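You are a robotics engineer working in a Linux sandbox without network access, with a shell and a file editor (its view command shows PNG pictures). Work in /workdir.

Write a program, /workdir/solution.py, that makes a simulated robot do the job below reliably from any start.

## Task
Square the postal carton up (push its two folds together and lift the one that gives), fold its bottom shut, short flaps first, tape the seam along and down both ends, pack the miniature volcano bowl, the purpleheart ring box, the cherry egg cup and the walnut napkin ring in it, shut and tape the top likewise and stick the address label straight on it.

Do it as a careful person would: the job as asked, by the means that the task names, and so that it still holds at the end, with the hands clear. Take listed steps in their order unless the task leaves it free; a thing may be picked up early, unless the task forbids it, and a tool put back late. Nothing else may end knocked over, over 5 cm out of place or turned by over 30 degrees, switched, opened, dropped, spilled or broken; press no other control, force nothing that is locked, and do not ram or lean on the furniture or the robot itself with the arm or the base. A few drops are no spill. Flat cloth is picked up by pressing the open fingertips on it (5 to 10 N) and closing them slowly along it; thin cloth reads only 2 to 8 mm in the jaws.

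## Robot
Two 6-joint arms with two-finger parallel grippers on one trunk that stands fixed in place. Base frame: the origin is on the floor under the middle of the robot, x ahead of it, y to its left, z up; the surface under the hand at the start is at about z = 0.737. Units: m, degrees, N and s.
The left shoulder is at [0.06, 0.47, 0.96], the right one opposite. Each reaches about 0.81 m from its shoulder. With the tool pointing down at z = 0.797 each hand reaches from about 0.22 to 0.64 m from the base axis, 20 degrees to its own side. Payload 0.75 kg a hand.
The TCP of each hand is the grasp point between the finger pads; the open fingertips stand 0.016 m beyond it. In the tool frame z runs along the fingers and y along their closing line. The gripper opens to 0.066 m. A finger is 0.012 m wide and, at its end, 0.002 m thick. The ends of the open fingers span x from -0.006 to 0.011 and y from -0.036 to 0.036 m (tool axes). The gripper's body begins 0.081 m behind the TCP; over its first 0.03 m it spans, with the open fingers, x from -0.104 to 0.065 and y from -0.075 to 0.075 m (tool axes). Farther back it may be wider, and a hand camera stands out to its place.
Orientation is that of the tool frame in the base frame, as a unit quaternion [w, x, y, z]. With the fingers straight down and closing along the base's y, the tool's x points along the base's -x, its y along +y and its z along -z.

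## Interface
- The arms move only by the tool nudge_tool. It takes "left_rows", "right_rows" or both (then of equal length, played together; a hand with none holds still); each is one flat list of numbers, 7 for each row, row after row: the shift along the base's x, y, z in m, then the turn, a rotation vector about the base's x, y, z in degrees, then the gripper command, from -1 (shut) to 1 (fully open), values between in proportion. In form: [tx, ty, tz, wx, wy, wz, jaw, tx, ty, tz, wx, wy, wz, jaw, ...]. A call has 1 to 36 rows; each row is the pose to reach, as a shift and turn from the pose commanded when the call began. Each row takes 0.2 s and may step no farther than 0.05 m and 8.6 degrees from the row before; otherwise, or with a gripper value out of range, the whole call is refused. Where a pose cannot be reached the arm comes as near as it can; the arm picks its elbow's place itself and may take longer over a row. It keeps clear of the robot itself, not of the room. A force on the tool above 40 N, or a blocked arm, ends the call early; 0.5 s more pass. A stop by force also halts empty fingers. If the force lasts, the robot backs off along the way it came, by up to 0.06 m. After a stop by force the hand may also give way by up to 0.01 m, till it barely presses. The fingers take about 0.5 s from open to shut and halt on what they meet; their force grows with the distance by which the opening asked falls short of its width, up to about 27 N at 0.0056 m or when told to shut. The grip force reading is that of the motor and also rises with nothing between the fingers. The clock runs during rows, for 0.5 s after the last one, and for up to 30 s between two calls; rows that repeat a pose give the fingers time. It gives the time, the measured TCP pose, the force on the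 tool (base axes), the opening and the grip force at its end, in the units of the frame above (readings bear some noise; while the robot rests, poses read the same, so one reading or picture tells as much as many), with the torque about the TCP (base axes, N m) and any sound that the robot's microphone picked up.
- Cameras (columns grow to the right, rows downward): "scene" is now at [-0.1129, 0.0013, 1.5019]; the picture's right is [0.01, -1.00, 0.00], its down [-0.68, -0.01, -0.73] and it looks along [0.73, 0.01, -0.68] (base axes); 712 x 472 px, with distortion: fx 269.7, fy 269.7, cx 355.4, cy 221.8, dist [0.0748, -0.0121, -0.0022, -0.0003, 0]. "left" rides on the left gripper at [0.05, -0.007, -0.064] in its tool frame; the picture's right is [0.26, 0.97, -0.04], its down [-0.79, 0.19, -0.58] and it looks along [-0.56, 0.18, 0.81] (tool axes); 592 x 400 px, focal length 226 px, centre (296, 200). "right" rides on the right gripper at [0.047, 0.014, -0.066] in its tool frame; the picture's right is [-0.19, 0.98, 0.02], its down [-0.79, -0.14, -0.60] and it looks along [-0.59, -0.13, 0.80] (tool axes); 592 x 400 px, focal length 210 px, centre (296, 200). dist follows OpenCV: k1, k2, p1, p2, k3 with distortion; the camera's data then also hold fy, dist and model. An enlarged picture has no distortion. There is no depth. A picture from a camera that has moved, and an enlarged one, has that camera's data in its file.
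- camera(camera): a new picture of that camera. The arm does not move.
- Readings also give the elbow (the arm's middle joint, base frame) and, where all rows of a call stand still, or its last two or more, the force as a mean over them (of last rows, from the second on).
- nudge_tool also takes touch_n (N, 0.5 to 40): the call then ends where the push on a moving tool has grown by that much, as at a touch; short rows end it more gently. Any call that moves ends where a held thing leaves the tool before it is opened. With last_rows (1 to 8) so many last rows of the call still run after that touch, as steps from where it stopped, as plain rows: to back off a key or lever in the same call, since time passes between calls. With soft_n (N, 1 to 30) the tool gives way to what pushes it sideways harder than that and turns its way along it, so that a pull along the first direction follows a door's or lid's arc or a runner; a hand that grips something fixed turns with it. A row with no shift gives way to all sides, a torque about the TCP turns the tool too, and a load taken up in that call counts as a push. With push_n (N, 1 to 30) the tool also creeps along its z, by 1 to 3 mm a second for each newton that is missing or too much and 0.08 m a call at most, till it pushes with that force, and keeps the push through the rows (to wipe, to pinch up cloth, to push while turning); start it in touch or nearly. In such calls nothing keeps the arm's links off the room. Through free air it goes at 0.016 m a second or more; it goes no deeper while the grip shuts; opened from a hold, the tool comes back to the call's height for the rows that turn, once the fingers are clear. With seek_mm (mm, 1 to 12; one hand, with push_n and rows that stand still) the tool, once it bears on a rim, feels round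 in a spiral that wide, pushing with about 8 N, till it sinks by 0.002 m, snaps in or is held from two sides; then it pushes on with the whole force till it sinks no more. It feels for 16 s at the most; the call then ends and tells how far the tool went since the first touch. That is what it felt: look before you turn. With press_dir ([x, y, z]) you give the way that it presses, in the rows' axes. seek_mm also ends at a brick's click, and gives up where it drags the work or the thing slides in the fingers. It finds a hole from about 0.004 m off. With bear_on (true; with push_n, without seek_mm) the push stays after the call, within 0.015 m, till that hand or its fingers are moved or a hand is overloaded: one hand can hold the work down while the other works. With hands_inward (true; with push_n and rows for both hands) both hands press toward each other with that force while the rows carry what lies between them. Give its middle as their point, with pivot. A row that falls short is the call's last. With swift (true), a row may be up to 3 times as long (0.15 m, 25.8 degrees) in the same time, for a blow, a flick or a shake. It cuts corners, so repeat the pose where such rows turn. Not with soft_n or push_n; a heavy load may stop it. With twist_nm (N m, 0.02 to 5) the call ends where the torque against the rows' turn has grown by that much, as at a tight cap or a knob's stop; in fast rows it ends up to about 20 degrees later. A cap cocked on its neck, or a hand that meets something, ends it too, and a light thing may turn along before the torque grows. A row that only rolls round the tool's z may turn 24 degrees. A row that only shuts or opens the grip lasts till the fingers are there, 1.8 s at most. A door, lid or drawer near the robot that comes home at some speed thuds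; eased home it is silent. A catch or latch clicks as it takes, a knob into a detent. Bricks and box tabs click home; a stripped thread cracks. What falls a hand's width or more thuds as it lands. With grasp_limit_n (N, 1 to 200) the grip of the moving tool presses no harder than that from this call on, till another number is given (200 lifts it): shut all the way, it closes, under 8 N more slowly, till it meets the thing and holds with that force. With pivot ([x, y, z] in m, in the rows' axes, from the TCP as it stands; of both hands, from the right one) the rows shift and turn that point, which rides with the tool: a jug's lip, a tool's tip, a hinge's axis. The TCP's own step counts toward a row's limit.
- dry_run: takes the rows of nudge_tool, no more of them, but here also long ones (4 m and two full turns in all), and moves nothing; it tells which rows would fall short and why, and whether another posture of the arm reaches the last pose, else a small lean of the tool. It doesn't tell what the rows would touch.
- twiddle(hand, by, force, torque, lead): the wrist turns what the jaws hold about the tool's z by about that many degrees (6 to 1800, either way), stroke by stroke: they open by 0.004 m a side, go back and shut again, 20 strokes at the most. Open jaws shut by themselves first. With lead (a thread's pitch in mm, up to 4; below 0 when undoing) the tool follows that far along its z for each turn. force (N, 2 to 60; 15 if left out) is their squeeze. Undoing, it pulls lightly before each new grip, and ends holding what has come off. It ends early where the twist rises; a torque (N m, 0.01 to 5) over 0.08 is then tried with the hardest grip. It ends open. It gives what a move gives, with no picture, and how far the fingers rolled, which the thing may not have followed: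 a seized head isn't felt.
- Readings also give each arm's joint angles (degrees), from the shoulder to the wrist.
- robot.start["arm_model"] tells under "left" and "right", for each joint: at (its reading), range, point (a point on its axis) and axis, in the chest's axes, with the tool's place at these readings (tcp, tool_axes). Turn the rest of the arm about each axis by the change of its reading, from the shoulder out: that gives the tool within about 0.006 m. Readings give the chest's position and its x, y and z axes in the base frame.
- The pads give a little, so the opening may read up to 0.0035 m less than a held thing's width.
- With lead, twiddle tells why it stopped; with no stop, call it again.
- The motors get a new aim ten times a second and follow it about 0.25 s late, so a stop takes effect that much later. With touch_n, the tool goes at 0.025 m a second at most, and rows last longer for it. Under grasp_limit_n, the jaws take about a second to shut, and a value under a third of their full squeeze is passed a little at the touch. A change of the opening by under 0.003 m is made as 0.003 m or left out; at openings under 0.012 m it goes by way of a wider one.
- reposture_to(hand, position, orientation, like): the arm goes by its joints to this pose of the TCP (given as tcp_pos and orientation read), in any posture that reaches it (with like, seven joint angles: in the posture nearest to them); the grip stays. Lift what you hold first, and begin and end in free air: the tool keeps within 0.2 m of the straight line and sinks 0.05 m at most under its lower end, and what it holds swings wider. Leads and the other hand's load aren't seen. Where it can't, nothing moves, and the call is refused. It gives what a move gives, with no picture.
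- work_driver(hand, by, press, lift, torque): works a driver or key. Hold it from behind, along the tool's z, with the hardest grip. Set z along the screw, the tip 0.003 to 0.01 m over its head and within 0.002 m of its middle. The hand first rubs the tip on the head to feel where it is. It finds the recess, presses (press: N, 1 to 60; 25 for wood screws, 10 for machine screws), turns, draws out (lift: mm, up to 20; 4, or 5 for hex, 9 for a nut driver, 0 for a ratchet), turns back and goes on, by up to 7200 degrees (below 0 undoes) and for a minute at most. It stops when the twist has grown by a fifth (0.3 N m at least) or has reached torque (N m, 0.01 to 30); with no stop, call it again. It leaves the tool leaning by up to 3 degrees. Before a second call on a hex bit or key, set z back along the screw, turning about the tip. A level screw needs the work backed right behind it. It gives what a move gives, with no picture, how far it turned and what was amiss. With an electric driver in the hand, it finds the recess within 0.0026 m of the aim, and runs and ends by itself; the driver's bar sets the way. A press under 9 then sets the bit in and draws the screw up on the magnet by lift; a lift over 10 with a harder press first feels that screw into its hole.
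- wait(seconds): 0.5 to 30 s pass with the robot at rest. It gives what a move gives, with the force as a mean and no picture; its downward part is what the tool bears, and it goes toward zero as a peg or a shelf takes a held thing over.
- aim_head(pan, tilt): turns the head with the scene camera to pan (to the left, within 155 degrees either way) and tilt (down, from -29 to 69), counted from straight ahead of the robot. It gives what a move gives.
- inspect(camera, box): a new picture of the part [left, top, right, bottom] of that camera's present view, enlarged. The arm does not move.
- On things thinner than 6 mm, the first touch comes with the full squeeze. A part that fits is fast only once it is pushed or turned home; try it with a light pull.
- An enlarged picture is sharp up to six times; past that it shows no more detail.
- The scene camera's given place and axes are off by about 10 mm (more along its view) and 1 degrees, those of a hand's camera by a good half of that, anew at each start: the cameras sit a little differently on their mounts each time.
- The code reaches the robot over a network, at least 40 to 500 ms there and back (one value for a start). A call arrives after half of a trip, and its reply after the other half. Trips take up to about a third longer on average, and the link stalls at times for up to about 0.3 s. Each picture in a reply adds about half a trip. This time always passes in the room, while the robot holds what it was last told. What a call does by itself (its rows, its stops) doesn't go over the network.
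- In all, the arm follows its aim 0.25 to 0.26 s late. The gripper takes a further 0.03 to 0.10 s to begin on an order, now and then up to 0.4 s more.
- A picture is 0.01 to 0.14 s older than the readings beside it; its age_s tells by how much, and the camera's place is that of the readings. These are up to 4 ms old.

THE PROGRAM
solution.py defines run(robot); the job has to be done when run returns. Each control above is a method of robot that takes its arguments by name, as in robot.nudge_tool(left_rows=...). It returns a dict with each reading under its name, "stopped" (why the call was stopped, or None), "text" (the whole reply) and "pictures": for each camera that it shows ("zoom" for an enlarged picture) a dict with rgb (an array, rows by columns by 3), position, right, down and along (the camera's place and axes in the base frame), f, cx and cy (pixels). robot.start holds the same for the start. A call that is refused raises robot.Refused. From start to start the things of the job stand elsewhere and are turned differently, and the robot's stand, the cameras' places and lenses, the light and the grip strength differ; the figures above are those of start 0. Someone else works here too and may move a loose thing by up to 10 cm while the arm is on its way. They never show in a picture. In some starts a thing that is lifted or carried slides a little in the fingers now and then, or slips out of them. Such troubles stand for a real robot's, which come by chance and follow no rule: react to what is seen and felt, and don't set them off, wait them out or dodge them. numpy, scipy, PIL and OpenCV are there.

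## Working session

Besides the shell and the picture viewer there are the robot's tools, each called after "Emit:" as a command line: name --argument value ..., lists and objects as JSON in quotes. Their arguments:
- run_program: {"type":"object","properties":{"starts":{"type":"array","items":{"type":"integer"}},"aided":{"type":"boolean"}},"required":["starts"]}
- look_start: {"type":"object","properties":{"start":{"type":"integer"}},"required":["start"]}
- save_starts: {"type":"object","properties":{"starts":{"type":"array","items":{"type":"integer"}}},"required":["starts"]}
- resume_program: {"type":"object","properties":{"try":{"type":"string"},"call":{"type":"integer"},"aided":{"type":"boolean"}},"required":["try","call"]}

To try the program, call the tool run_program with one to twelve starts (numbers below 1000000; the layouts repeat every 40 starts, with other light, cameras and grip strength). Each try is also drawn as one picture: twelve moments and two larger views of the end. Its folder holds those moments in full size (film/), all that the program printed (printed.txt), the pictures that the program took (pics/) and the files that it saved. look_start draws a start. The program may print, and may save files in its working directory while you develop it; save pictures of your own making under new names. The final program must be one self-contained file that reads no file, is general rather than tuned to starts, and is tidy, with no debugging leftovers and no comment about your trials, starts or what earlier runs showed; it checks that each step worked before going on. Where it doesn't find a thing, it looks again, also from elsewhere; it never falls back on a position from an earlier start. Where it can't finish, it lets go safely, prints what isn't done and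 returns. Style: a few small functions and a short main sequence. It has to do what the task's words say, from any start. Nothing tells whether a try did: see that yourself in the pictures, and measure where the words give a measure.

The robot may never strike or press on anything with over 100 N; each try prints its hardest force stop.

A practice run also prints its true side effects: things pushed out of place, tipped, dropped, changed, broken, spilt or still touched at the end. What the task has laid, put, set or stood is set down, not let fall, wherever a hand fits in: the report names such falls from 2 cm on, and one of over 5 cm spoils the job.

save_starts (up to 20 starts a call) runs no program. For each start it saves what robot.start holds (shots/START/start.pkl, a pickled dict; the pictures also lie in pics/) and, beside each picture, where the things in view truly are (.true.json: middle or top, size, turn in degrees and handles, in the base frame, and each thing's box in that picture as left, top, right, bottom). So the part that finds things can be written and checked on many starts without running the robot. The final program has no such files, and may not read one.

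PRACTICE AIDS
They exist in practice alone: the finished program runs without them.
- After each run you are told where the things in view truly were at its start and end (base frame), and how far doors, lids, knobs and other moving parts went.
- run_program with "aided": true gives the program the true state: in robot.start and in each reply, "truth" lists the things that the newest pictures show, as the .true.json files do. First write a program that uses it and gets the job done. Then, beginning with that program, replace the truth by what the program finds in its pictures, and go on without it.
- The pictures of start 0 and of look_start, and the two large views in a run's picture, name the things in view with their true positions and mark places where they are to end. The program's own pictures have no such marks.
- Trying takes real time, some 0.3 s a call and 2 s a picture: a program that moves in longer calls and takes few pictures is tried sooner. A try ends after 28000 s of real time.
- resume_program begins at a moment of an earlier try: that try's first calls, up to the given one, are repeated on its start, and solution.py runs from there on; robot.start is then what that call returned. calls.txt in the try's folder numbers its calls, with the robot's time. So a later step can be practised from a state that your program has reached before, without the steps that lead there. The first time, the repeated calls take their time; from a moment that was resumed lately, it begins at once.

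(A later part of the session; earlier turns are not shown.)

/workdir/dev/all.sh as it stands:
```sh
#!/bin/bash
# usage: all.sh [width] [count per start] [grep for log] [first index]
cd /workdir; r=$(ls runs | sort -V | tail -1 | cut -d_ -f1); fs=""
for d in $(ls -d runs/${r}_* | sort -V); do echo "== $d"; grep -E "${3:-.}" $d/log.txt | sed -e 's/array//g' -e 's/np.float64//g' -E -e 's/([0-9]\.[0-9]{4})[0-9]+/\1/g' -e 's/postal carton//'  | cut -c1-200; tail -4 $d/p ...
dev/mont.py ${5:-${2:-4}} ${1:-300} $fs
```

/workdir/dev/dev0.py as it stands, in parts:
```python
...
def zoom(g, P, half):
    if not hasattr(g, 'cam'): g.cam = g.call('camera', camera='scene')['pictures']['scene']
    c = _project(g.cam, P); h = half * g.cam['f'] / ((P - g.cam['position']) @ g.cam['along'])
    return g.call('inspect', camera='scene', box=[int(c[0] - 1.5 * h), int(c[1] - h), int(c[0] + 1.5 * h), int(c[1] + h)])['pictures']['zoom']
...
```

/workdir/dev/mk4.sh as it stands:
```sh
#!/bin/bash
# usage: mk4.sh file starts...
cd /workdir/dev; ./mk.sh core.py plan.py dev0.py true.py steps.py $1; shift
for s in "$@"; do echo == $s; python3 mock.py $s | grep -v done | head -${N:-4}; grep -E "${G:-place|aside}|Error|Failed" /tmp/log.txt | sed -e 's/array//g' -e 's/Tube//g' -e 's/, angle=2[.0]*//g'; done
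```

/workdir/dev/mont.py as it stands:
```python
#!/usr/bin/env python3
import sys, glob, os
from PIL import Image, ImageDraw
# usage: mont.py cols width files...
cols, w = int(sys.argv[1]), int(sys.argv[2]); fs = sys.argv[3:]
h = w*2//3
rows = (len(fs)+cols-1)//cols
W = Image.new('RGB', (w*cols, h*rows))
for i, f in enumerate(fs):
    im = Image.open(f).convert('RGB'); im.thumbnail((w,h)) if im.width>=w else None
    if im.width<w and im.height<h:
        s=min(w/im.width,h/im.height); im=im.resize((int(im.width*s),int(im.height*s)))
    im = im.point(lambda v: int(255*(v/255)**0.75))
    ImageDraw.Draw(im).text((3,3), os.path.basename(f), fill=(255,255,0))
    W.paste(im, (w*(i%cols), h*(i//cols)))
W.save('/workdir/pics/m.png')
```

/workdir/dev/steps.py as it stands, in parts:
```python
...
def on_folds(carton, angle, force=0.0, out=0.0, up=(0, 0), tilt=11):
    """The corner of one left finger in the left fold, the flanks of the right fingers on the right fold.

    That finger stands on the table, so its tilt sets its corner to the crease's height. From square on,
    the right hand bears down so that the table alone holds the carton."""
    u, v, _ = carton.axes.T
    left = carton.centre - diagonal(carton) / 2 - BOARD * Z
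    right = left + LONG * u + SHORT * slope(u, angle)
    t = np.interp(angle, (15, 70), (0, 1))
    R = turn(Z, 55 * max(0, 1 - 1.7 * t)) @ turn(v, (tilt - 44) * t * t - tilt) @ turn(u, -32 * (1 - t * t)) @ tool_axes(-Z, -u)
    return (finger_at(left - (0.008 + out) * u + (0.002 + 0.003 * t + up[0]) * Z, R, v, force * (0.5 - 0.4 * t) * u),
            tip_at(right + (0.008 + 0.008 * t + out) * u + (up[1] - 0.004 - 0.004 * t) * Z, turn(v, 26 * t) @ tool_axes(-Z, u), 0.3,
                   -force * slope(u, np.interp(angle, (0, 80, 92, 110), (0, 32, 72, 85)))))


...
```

```bash
cd /workdir; dev/all.sh 200 12 . 12 6 | grep -vE "missing|aside|place|Traceback|File" | tr '\n' '~' | sed -e 's/\]~  T / T/g' | tr '~' '\n' | cut -c1-190
```

```text
== runs/057_start4
  T 6  [0.36, -0.157, 0.742] yaw -87.0 tilt 0
up ((-0.0044), (0.0023)) most 30 span 0.3424
  T 36 lw:9
span 0.3421
  T 37 lw:38
      ['-0 -1 5 F 0 4 1', '-2 3 -1 F -4 -3 1' T40 lw:90  [0.357, -0.151, 0.747] yaw -84.0 tilt 2
  T 43 lw:42  [0.358, -0.157, 0.742] yaw -85.0 tilt 0
   off -0 -0 -0 0 0 2 41.8
stand 50 0 1.0
      ['-0 1 -1 F 3 -2 2', '-1 -1 -1 F -1 -2 2' T48 lw:42  [0.358, -0.157, 0.742] yaw -85.0 tilt 0
      ['-0 1 -1 F 4 -2 2', '2 -1 2 F 0 -1 -2' T50 lw:2  [0.355, -0.12, 0.805] yaw -85.0 tilt 31
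      ['-0 1 -1 F 3 -2 1', '1 -2 -0 F 0 0 1' T52 lw:32  [0.346, -0.131, 0.886] yaw -100.0 tilt 87
  T 55 lw:32  [0.35, -0.12, 0.867] yaw -101.0 tilt 90
   off 15 41 0 0 0 1 31.7
  ! 59 ['stopped in row 33 (right hand): the arm was blocked; the commanded pose is now the measured one']
  ! 61 ['stopped (right hand): the held thing left the tool; the commanded pose is now the measured one']
e "solution.py", line 340, in play
    ok = super().play(poses, free, options)
    raise Failed("a move was cut short")
<run_path>.Failed: a move was cut short
== runs/057_start7
  T 6  [0.473, -0.124, 0.737] yaw -75.0 tilt 0
  T 23 lw:2  [0.395, -0.148, 0.737] yaw -88.0 tilt 0
   off 18 -3 0 0 0 2 2.0
up ((-0.0094), (0.0021)) most 30 span 0.3479
  T 44 lw:9
span 0.3878
  T 45 lw:2
  T 48 lw:2  [0.396, -0.143, 0.737] yaw -87.0 tilt 0
   off 3 -14 -48 0 0 1 2.0
up ((-0.0094), (0.0023)) most 13 span 0.3970
  T 62 lw:2
span 0.3777
  T 63 lw:2
      ['20 9 17 F -4 3 12', '-10 -38 -5 F -4 -2 -0' T66 lw:2  [0.396, -0.143, 0.737] yaw -87.0 tilt 0
  T 69 lw:2  [0.396, -0.143, 0.737] yaw -87.0 tilt 0
   off 1 -19 -48 0 0 0 2.0
up ((-0.0069), (0.0019)) most 13 span 0.3856
  T 84 lw:2
span 0.3701
  T 85 lw:2
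      ['19 7 15 F -2 3 10', '-13 -27 1 F -4 -2 -0' T88 lw:2  [0.396, -0.143, 0.737] yaw -87.0 tilt 0
  T 91 lw:2  [0.396, -0.143, 0.737] yaw -87.0 tilt 0
   off 1 -19 -48 0 0 0 2.0
up ((-0.0044), (0.0023)) most 13 span 0.3851
  T 104 lw:2
span 0.3659
  T 105 lw:2
      ['18 8 12 F -1 2 7', '-14 -27 0 F -3 -2 -0' T108 lw:2  [0.396, -0.143, 0.737] yaw -87.0 tilt 0
  T 111 lw:2  [0.396, -0.143, 0.737] yaw -87.0 tilt 0
   off 1 -19 -48 0 0 0 2.0
    



^^^^^^^^^^^^
    stage_a(g); c=g.c
    






^^^
    assert c.angle>35
           ^^^^^^^^^^
AssertionError
```

```bash
cd /workdir; ls runs | sort -V | tail -3; df -h /workdir /tmp | cut -c1-80; du -sh runs; free -g | head -2
```

```text
056_start14
057_start4
057_start7
Filesystem      Size  Used Avail Use% Mounted on
/dev/vda        252G  2.6G   79G   4% /
/dev/vda        252G  2.6G   79G   4% /
1.1G	runs
               total        used        free      shared  buff/cache   available
Mem:               3           0           3           0           0           3
```

Emit:
run_program --starts '[4,23]' --aided true

```text
start 4: the program ran to its end; ended at 118 s after 54 calls; force stops 0; side effects: none; picture: runs/059_start4/film.png
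truly, at the start (base frame, m): postal carton middle [0.36, -0.157, 0.742], turned -87.0 degrees; miniature volcano bowl middle [0.427, 0.125, 0.752], turned -98.0 degrees; postal carton inside top [0.316, -0.159, 0.819], turned -87.0 degrees; purpleheart ring box middle [0.455, 0.048, 0.762], turned -19.0 degrees; cherry egg cup middle [0.503, 0.149, 0.759], turned 61.0 degrees; walnut napkin ring middle [0.312, -0.008, 0.757], turned 141.0 degrees; address label middle [0.61, 0.07, 0.816], turned -100.0 degrees; jaw screw middle [0.39, 0.246, 0.775], turned -177.0 degrees; jaw screw middle [0.436, 0.248, 0.775], turned -177.0 degrees; jaw screw middle [0.482, 0.251, 0.775], turned -177.0 degrees; screw rack middle [0.482, 0.251, 0.759], turned -87.0 degrees; jaw screw middle [0.528, 0.254, 0.775], turned -177.0 degrees; postal carton left bottom flap middle [0.274, -0.132, 0.749], turned to 0.0 degrees (shut 90.0, open 0.0); red hex key middle [0.581, 0.257, 0.798], turned -87.0 degrees; postal carton left wall middle [0.358, -0.127, 0.749], turned to 2.0 degrees (shut 90.0, open 0.0); postal carton front bottom flap middle [0.271, -0.162, 0.742], turned to 0.0 degrees (shut 90.0, open 0.0)
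truly, at the end (base frame, m): postal carton middle [0.347, -0.059, 0.742], turned -90.0 degrees; miniature volcano bowl middle [0.427, 0.125, 0.752], turned -98.0 degrees; postal carton inside top [0.303, -0.059, 0.819], turned -90.0 degrees; purpleheart ring box middle [0.456, 0.072, 0.762], turned -17.0 degrees; cherry egg cup middle [0.503, 0.149, 0.759], turned 61.0 degrees; walnut napkin ring middle [0.323, 0.121, 0.757], turned 142.0 degrees; address label middle [0.61, 0.07, 0.816], turned -100.0 degrees; postal carton left wall middle [0.347, -0.023, 0.774], turned to 21.7 degrees (shut 90.0, open 0.0); jaw screw middle [0.39, 0.246, 0.775], turned -177.0 degrees; postal carton left bottom flap middle [0.262, -0.023, 0.774], turned to 0.2 degrees (shut 90.0, open 0.0); postal carton back wall middle [0.348, -0.198, 0.802], turned to 158.3 degrees (shut 90.0, open 0.0); jaw screw middle [0.436, 0.248, 0.775], turned -177.0 degrees; postal carton left top flap middle [0.432, -0.022, 0.774], turned to 0.6 degrees (shut 90.0, open 0.0); postal carton back top flap middle [0.437, -0.197, 0.802], turned to 0.1 degrees (shut 90.0, open 0.0); postal carton right wall middle [0.349, -0.234, 0.77], turned to 21.7 degrees (shut 90.0, open 0.0); postal carton right top flap middle [0.434, -0.233, 0.77], turned to -0.1 degrees (shut 90.0, open 0.0)
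truly, parts that move: postal carton left bottom flap turns from 90 (shut) to 0 (open) degrees: 0 at the start, 0 to 0.2 on the way, 0.2 at the end; postal carton left wall turns from 90 (shut) to 0 (open) degrees: 2 at the start, 2 to 65 on the way, 21.7 at the end; postal carton front bottom flap turns from 90 (shut) to 0 (open) degrees: 0 at the start, -0.1 to 0.1 on the way, -0.1 at the end; postal carton back top flap turns from 90 (shut) to 0 (open) degrees: 0 at the start, 0 to 0.1 on the way, 0.1 at the end; postal carton back wall turns from 90 (shut) to 0 (open) degrees: 178 at the start, 115 to 178 on the way, 158.3 at the end; postal carton back bottom flap turns from 90 (shut) to 0 (open) degrees: 0 at the start, 0 to 0.1 on the way, 0.1 at the end; postal carton left top flap turns from 90 (shut) to 0 (open) degrees: 0 at the start, 0 to 0.6 on the way, 0.6 at the end; postal carton front top flap turns from 90 (shut) to 0 (open) degrees: 0 at the start, 0 to 0.1 on the way, 0.1 at the end

start 23: the program ran to its end; ended at 73 s after 40 calls; force stops 0; side effects: none; picture: runs/059_start23/film.png
truly, at the start (base frame, m): postal carton middle [0.464, -0.086, 0.748], turned -92.0 degrees; miniature volcano bowl middle [0.308, 0.203, 0.757], turned 6.0 degrees; postal carton inside top [0.42, -0.085, 0.825], turned -92.0 degrees; purpleheart ring box middle [0.367, 0.11, 0.767], turned -79.0 degrees; cherry egg cup middle [0.395, 0.184, 0.767], turned 90.0 degrees; walnut napkin ring middle [0.436, 0.104, 0.762], turned -62.0 degrees; address label middle [0.56, 0.132, 0.821], turned -82.0 degrees; jaw screw middle [0.415, 0.323, 0.78], turned 167.0 degrees; jaw screw middle [0.37, 0.333, 0.78], turned 167.0 degrees;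 red hex key middle [0.557, 0.29, 0.803], turned -103.0 degrees; jaw screw middle [0.459, 0.313, 0.78], turned 167.0 degrees; postal carton front bottom flap middle [0.376, -0.083, 0.748], turned to 0.0 degrees (shut 90.0, open 0.0); postal carton left bottom flap middle [0.381, -0.053, 0.754], turned to 0.0 degrees (shut 90.0, open 0.0); postal carton back bottom flap middle [0.37, -0.233, 0.757], turned to 0.0 degrees (shut 90.0, open 0.0); jaw screw middle [0.504, 0.302, 0.78], turned 167.0 degrees; screw rack middle [0.459, 0.313, 0.765], turned -103.0 degrees
truly, at the end (base frame, m): postal carton middle [0.375, 0.018, 0.77], turned -89.0 degrees; miniature volcano bowl middle [0.308, 0.203, 0.757], turned 6.0 degrees; postal carton inside top [0.331, 0.001, 0.845], turned -89.0 degrees; purpleheart ring box middle [0.367, 0.111, 0.767], turned -79.0 degrees; cherry egg cup middle [0.395, 0.184, 0.767], turned 90.0 degrees; walnut napkin ring middle [0.436, 0.104, 0.762], turned -62.0 degrees; address label middle [0.56, 0.132, 0.821], turned -82.0 degrees; postal carton left wall middle [0.375, 0.048, 0.812], turned to 24.1 degrees (shut 90.0, open 0.0); postal carton left bottom flap middle [0.29, 0.046, 0.811], turned to 0.1 degrees (shut 90.0, open 0.0); postal carton left top flap middle [0.46, 0.05, 0.811], turned to 0.1 degrees (shut 90.0, open 0.0); postal carton front bottom flap middle [0.287, 0.017, 0.77], turned to -0.2 degrees (shut 90.0, open 0.0); postal carton front top flap middle [0.464, 0.02, 0.77], turned to 0.3 degrees (shut 90.0, open 0.0); postal carton back wall middle [0.379, -0.129, 0.805], turned to 155.9 degrees (shut 90.0, open 0.0); jaw screw middle [0.37, 0.333, 0.78], turned 167.0 degrees; jaw screw middle [0.415, 0.323, 0.78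], turned 167.0 degrees; postal carton back bottom flap middle [0.29, -0.131, 0.805], turned to -0.0 degrees (shut 90.0, open 0.0)
truly, parts that move: postal carton front bottom flap turns from 90 (shut) to 0 (open) degrees: 0 at the start, -0.2 to 0 on the way, -0.2 at the end; postal carton left bottom flap turns from 90 (shut) to 0 (open) degrees: 0 at the start, 0 to 0.1 on the way, 0.1 at the end; postal carton back bottom flap turns from 90 (shut) to 0 (open) degrees: 0 at the start, 0 to 0 on the way, -0 at the end; postal carton back wall turns from 90 (shut) to 0 (open) degrees: 178 at the start, 107 to 178 on the way, 155.9 at the end; postal carton back top flap turns from 90 (shut) to 0 (open) degrees: 0 at the start, 0 to 0.1 on the way, 0.1 at the end; postal carton left wall turns from 90 (shut) to 0 (open) degrees: 2 at the start, 2 to 73 on the way, 24.1 at the end; postal carton right bottom flap turns from 90 (shut) to 0 (open) degrees: -0 at the start, -0 to 1 on the way, 1 at the end; postal carton left top flap turns from 90 (shut) to 0 (open) degrees: 0 at the start, 0 to 0.1 on the way, 0.1 at the end
```

```bash
cd /workdir; cat > dev/all.sh <<'E'
#!/bin/bash
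# usage: all.sh [width] [count per start] [grep for log] [tail] [cols]
cd /workdir; r=$(ls runs | sort -V | tail -1 | cut -d_ -f1); fs=""
[ "$r" == "$(cat /tmp/lastrun 2>/dev/null)" -a -z "$AGAIN" ] && quiet=1; echo $r > /tmp/lastrun
for d in $(ls -d runs/${r}_* | sort -V); do echo "== $d"; [ -z "$quiet" ] && { grep -E "${3:-.}" $d/log.txt | grep -vE "missing \[\]|Traceback|File|\^\^\^" | sed -E -e 's/array|np.float64|postal carton|; the commanded pose.*//g' -e 's/([0-9]\.[0-9]{4})[0-9]+/\1/g' -e "s/['\[]//g" -e 's/  +/ /g' | tr '\n' '@' | sed -e 's/\]@ T / T/g' | tr '@' '\n' | cut -c1-200; tail -4 $d/printed.txt | cut -c1-200; }; fs="$fs $(ls $d/pics/*zoom.png | sort -V | tail -${4:-${2:-4}} | head -${2:-4})"; done
dev/mont.py ${5:-${2:-4}} ${1:-300} $fs
E
dev/all.sh 260 5
```

```text
== runs/059_start4
 T 6 0.36, -0.157, 0.742] yaw -87.0 tilt 0
place 0.36 -0.24 0.7466] -4 -8 0 -87 -90 0.4 -0.125 0.741]
aside 0.312 -0.008 0.741] 0.32 0.12 0.7682] 0.7 0.7
 T 23 lw:2 0.363, -0.163, 0.742] yaw -89.0 tilt 0
 off 4 2 0 0 0 1 2.0
up ((-0.0094), (0.0026)) most 27 span 0.3424
 T 43 lw:9
span 0.3426
 T 44 lw:38
 1 -1 10 F 0 3 4, -6 1 -8 F -4 -4 1 T46 lw:65 0.354, -0.155, 0.775] yaw -89.0 tilt 15
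 ! 47 heard: thud]
 1 0 0 F 4 -3 -2, -7 3 -8 F -2 -2 -0 T48 lw:22 0.347, -0.059, 0.742] yaw -90.0 tilt 0
 0 1 0 F 4 -3 -2, -7 -2 -10 F -3 -3 2 T51 lw:22 0.347, -0.059, 0.742] yaw -90.0 tilt 0
 T 54 lw:22 0.347, -0.059, 0.742] yaw -90.0 tilt 0
 off -16 34 -47 0 0 -1 21.7
 stage_a(g); c=g.c
 assert c.angle>75
AssertionError
== runs/059_start23
 T 6 lw:2 0.464, -0.086, 0.748] yaw -92.0 tilt 0
place 0.36 -0.22 0.7526] -101 -59 0 -92 -90 0.4 -0.125 0.746 T11 lw:2 0.372, -0.14, 0.748] yaw -91.0 tilt 0
 off 11 5 0 0 0 -1 2.0
up ((-0.0044), (0.0030)) most 27 span 0.3513
 T 29 lw:9
span 0.3487
 T 30 lw:36
 5 3 4 F 1 4 5, -10 1 -9 F -3 -4 0 T32 lw:73 0.375, -0.131, 0.774] yaw -91.0 tilt 10
 0 -1 -0 F 3 -2 -2, -10 2 -10 F -4 -2 1 T34 lw:24 0.375, 0.018, 0.77] yaw -89.0 tilt 12
 -0 -1 -1 F 4 -3 -2, -9 -4 -12 F -4 -2 1 T37 lw:24 0.375, 0.018, 0.77] yaw -89.0 tilt 12
 T 40 lw:24 0.375, 0.018, 0.77] yaw -89.0 tilt 12
 off 4 90 -22 0 0 2 24.1
 stage_a(g); c=g.c
 assert c.angle>75
AssertionError
```

View /workdir/pics/m.png

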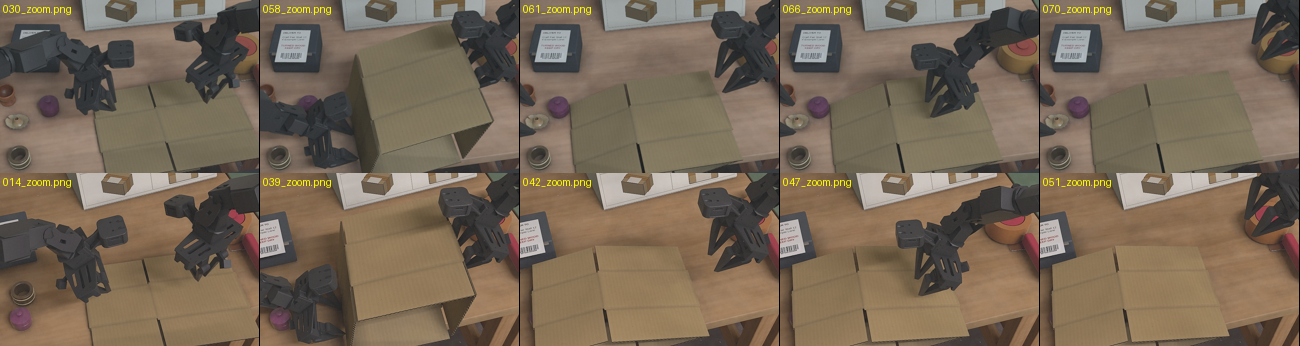

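```bash
cd /workdir/dev; sed -i 's/(0.008 + 0.008 \* t + out) \* u + (up\[1\] - 0.004 - 0.004 \* t) \* Z, turn(v, 26 \* t)/(0.008 + 0.012 * t + out) * u + (up[1] - 0.004 - 0.004 * t) * Z, turn(v, -26 * t)/' steps.py; N=8 G="stand|place" ./mk4.sh e4.py 14 4 7 23 | cut -c1-200
```

```text
== 14
place [ 0.4    -0.18    0.7406] -30 -25 0 -85 -85 [ 0.4   -0.125  0.734]
stand 15 0 0.8037839893967414
== 4
place [ 0.36   -0.24    0.7466] -4 -8 0 -87 -90 [ 0.4   -0.125  0.741]
stand 20 -20 1.0
== 7
place [ 0.38   -0.22    0.7416] -112 -24 0 -75 -90 [ 0.4   -0.125  0.735]
stand 20 -20 1.0
== 23
place [ 0.36   -0.22    0.7526] -101 -59 0 -92 -90 [ 0.4   -0.125  0.746]
stand 15 -20 1.0
```

Emit:
run_program --starts '[14,23]' --aided true

```text
start 14: the program ran to its end; ended at 108 s after 55 calls; force stops 1, the hardest at 40 N; side effects: none; picture: runs/060_start14/film.png
truly, at the start (base frame, m): postal carton middle [0.423, -0.08, 0.736], turned -85.0 degrees; miniature volcano bowl middle [0.333, 0.197, 0.744], turned -9.0 degrees; postal carton inside top [0.378, -0.083, 0.813], turned -85.0 degrees; purpleheart ring box middle [0.289, 0.101, 0.754], turned 87.0 degrees; cherry egg cup middle [0.36, 0.09, 0.755], turned -6.0 degrees; walnut napkin ring middle [0.437, 0.192, 0.75], turned -70.0 degrees; address label middle [0.605, 0.156, 0.809], turned -87.0 degrees; red hex key middle [0.534, 0.286, 0.791], turned -107.0 degrees; jaw screw middle [0.394, 0.329, 0.768], turned 163.0 degrees; jaw screw middle [0.438, 0.315, 0.768], turned 163.0 degrees; jaw screw middle [0.35, 0.343, 0.768], turned 163.0 degrees; jaw screw middle [0.482, 0.302, 0.768], turned 163.0 degrees; screw rack middle [0.438, 0.315, 0.753], turned -107.0 degrees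; postal carton left bottom flap middle [0.336, -0.057, 0.742], turned to 0.0 degrees (shut 90.0, open 0.0); postal carton front bottom flap middle [0.334, -0.087, 0.736], turned to 0.0 degrees (shut 90.0, open 0.0); postal carton left wall middle [0.42, -0.05, 0.742], turned to 2.0 degrees (shut 90.0, open 0.0)
truly, at the end (base frame, m): postal carton middle [0.4, 0.017, 0.736], turned -88.0 degrees; miniature volcano bowl middle [0.333, 0.197, 0.744], turned -9.0 degrees; postal carton inside top [0.355, 0.016, 0.813], turned -88.0 degrees; purpleheart ring box middle [0.286, 0.158, 0.754], turned 124.0 degrees; cherry egg cup middle [0.459, 0.146, 0.755], turned -6.0 degrees; walnut napkin ring middle [0.437, 0.192, 0.75], turned -70.0 degrees; address label middle [0.605, 0.156, 0.809], turned -87.0 degrees; postal carton back wall middle [0.403, -0.098, 0.836], turned to 139.9 degrees (shut 90.0, open 0.0); postal carton right wall middle [0.404, -0.147, 0.785], turned to 40.1 degrees (shut 90.0, open 0.0); postal carton back bottom flap middle [0.314, -0.1, 0.836], turned to 0.0 degrees (shut 90.0, open 0.0); postal carton right bottom flap middle [0.319, -0.149, 0.785], turned to -0.0 degrees (shut 90.0, open 0.0); postal carton back top flap middle [0.491, -0.095, 0.836], turned to 0.0 degrees (shut 90.0, open 0.0); postal carton right top flap middle [0.489, -0.144, 0.785], turned to -0.0 degrees (shut 90.0, open 0.0); postal carton left wall middle [0.398, 0.066, 0.788], turned to 40.1 degrees (shut 90.0, open 0.0); postal carton left bottom flap middle [0.313, 0.063, 0.787], turned to 1.4 degrees (shut 90.0, open 0.0); postal carton left top flap middle [0.483, 0.068, 0.788], turned to 0.1 degrees (shut 90.0, open 0.0)
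truly, parts that move: postal carton left bottom flap turns from 90 (shut) to 0 (open) degrees: 0 at the start, 0 to 10.2 on the way, 1.4 at the end; postal carton front bottom flap turns from 90 (shut) to 0 (open) degrees: 0 at the start, 0 to 0 on the way, 0 at the end; postal carton left wall turns from 90 (shut) to 0 (open) degrees: 2 at the start, 2 to 84.6 on the way, 40.1 at the end; postal carton back bottom flap turns from 90 (shut) to 0 (open) degrees: 0 at the start, 0 to 0 on the way, 0 at the end; postal carton back wall turns from 90 (shut) to 0 (open) degrees: 178 at the start, 95.4 to 178 on the way, 139.9 at the end; postal carton back top flap turns from 90 (shut) to 0 (open) degrees: 0 at the start, 0 to 0 on the way, 0 at the end; postal carton left top flap turns from 90 (shut) to 0 (open) degrees: 0 at the start, 0 to 0.1 on the way, 0.1 at the end; postal carton right bottom flap turns from 90 (shut) to 0 (open) degrees: -0 at the start, -0 to -0 on the way, -0 at the end

start 23: the program ran to its end; ended at 119 s after 60 calls; force stops 0; side effects: none; picture: runs/060_start23/film.png
truly, at the start (base frame, m): postal carton middle [0.464, -0.086, 0.748], turned -92.0 degrees; miniature volcano bowl middle [0.308, 0.203, 0.757], turned 6.0 degrees; postal carton inside top [0.42, -0.085, 0.825], turned -92.0 degrees; purpleheart ring box middle [0.367, 0.11, 0.767], turned -79.0 degrees; cherry egg cup middle [0.395, 0.184, 0.767], turned 90.0 degrees; walnut napkin ring middle [0.436, 0.104, 0.762], turned -62.0 degrees; address label middle [0.56, 0.132, 0.821], turned -82.0 degrees; jaw screw middle [0.415, 0.323, 0.78], turned 167.0 degrees; jaw screw middle [0.37, 0.333, 0.78], turned 167.0 degrees; red hex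 key middle [0.557, 0.29, 0.803], turned -103.0 degrees; jaw screw middle [0.459, 0.313, 0.78], turned 167.0 degrees; postal carton front bottom flap middle [0.376, -0.083, 0.748], turned to 0.0 degrees (shut 90.0, open 0.0); postal carton left bottom flap middle [0.381, -0.053, 0.754], turned to 0.0 degrees (shut 90.0, open 0.0); postal carton back bottom flap middle [0.37, -0.233, 0.757], turned to 0.0 degrees (shut 90.0, open 0.0); jaw screw middle [0.504, 0.302, 0.78], turned 167.0 degrees; screw rack middle [0.459, 0.313, 0.765], turned -103.0 degrees
truly, at the end (base frame, m): postal carton middle [0.452, -0.06, 0.873], turned 155.0 degrees; miniature volcano bowl middle [0.308, 0.203, 0.757], turned 6.0 degrees; postal carton inside top [0.419, -0.13, 0.917], turned 155.0 degrees; purpleheart ring box middle [0.367, 0.11, 0.767], turned -79.0 degrees; cherry egg cup middle [0.395, 0.184, 0.767], turned 90.0 degrees; walnut napkin ring middle [0.436, 0.104, 0.762], turned -62.0 degrees; address label middle [0.56, 0.132, 0.821], turned -82.0 degrees; postal carton right bottom flap middle [0.355, -0.1, 0.93], turned to 73.5 degrees (shut 90.0, open 0.0); postal carton left bottom flap middle [0.481, -0.158, 0.922], turned to 85.3 degrees (shut 90.0, open 0.0); postal carton front bottom flap middle [0.452, -0.059, 0.961], turned to -1.5 degrees (shut 90.0, open 0.0); postal carton back bottom flap middle [0.383, -0.202, 0.961], turned to -6.4 degrees (shut 90.0, open 0.0); postal carton right wall middle [0.322, -0.084, 0.873], turned to 89.0 degrees (shut 90.0, open 0.0); postal carton left wall middle [0.515, -0.175, 0.873], turned to 89.0 degrees (shut 90.0, open 0.0); postal carton back wall middle [0.384, -0.198, 0.873], turned to 91.0 degrees (shut 90.0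, open 0.0); postal carton right top flap middle [0.322, -0.084, 0.788], turned to 0.0 degrees (shut 90.0, open 0.0); postal carton left top flap middle [0.515, -0.175, 0.788], turned to -0.0 degrees (shut 90.0, open 0.0)
truly, parts that move: postal carton front bottom flap turns from 90 (shut) to 0 (open) degrees: 0 at the start, -1.5 to 0 on the way, -1.5 at the end; postal carton left bottom flap turns from 90 (shut) to 0 (open) degrees: 0 at the start, 0 to 145.2 on the way, 85.3 at the end; postal carton back bottom flap turns from 90 (shut) to 0 (open) degrees: 0 at the start, -10.1 to 0.1 on the way, -6.4 at the end; postal carton back wall turns from 90 (shut) to 0 (open) degrees: 178 at the start, 45.7 to 178 on the way, 91 at the end; postal carton back top flap turns from 90 (shut) to 0 (open) degrees: 0 at the start, 0 to 0.1 on the way, 0.1 at the end; postal carton left wall turns from 90 (shut) to 0 (open) degrees: 2 at the start, 2 to 134.3 on the way, 89 at the end; postal carton right bottom flap turns from 90 (shut) to 0 (open) degrees: -0 at the start, -0 to 122.5 on the way, 73.5 at the end; postal carton left top flap turns from 90 (shut) to 0 (open) degrees: 0 at the start, 0 to 0 on the way, -0 at the end
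```

```bash
cd /workdir; dev/all.sh 200 12 . 12 6
```

```text
== runs/060_start14
 T 6 lw:2 0.423, -0.08, 0.736] yaw -85.0 tilt 0
place 0.4 -0.18 0.7406] -30 -25 0 -85 -85 0.4 -0.125 0.734]
aside 0.289 0.101 0.734] 0.44 0.12 0.764] 0.7 0.7
aside 0.36 0.09 0.734] 0.46 0.12 0.7643] 0.7 0.7
 T 29 lw:2 0.403, -0.102, 0.736] yaw -87.0 tilt 0
 off 7 3 0 0 0 -2 2.0
up ((-0.0044), (0.0018)) most 27 span 0.3445
 T 48 lw:9
span 0.3483
 T 49 lw:36
 3 2 6 F 0 4 4, 4 -3 10 F -4 -8 24 T51 lw:84 0.404, -0.095, 0.736] yaw -89.0 tilt 0
 -2 -3 -2 F 3 -4 -3, 4 -2 10 F -2 -6 23 T53 lw:85 0.404, -0.095, 0.736] yaw -89.0 tilt 0
 ! 54 stopped in row 9 (right hand): the force on the tool passed its limit at 40 N (the readings are from after the stop)
e "solution.py", line 340, in play
 ok = super().play(poses, free, options)
 raise Failed("a move was cut short")
<run_path>.Failed: a move was cut short
== runs/060_start23
 T 6 lw:2 0.464, -0.086, 0.748] yaw -92.0 tilt 0
place 0.36 -0.22 0.7526] -101 -59 0 -92 -90 0.4 -0.125 0.746 T11 lw:2 0.374, -0.139, 0.748] yaw -91.0 tilt 0
 off 13 6 0 0 0 -1 2.0
up ((-0.0044), (0.0030)) most 25 span 0.3512
 T 28 lw:9
span 0.3529
 T 29 lw:39
 7 4 4 F -0 10 6, 4 2 8 F -2 -6 21 T31 lw:90 0.378, -0.129, 0.752] yaw -92.0 tilt 3
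 2 -1 -0 F 5 -2 -2, 4 4 8 F -1 -4 20 T33 lw:88 0.378, -0.129, 0.748] yaw -92.0 tilt 0
 1 0 -0 F 3 -3 -2, -5 -0 -11 F -4 -7 1 T36 lw:134 0.377, -0.095, 0.748] yaw -92.0 tilt 0
 T 39 lw:91 0.379, -0.092, 0.748] yaw -90.0 tilt 0
 off 5 48 -0 0 0 1 91.0
stand 15 -20 1.0
 -0 2 2 F 0 1 -3, 1 1 -3 F -1 6 -3 T44 lw:91 0.379, -0.092, 0.748] yaw -90.0 tilt 0
 -0 2 2 F 0 0 -3, 2 1 3 F -2 -0 1 T46 lw:91 0.379, -0.092, 0.748] yaw -90.0 tilt 0
 -0 2 2 F 0 1 -3, 2 -3 -2 F 0 1 2 T48 lw:77 0.457, -0.068, 0.873] yaw 160.0 tilt 86
 T 51 lw:77 0.459, -0.063, 0.873] yaw 160.0 tilt 90
 off 17 -3 2 0 0 -0 76.8
 5 2 -1 F 1 -2 4, -2 4 -2 F -0 2 6 T55 bbf:-7 fbf:-1 lbf:92 ltf:-0 0.453, -0.057, 0.873] yaw 155.0 tilt 90 rbf:91 rtf:0
 0 -3 19 F 0 -0 6, 2 2 2 F 1 2 5 T58 bbf:-6 fbf:-2 lbf:145 ltf:-0 0.449, -0.061, 0.873] yaw 156.0 tilt 90 rbf:122 rtf:0
0.0281 0.0265
 T 60 bbf:-6 fbf:-2 lbf:85 ltf:-0 lw:89 0.452, -0.06, 0.873] yaw 155.0 tilt 90 rbf:74 rtf:0
```

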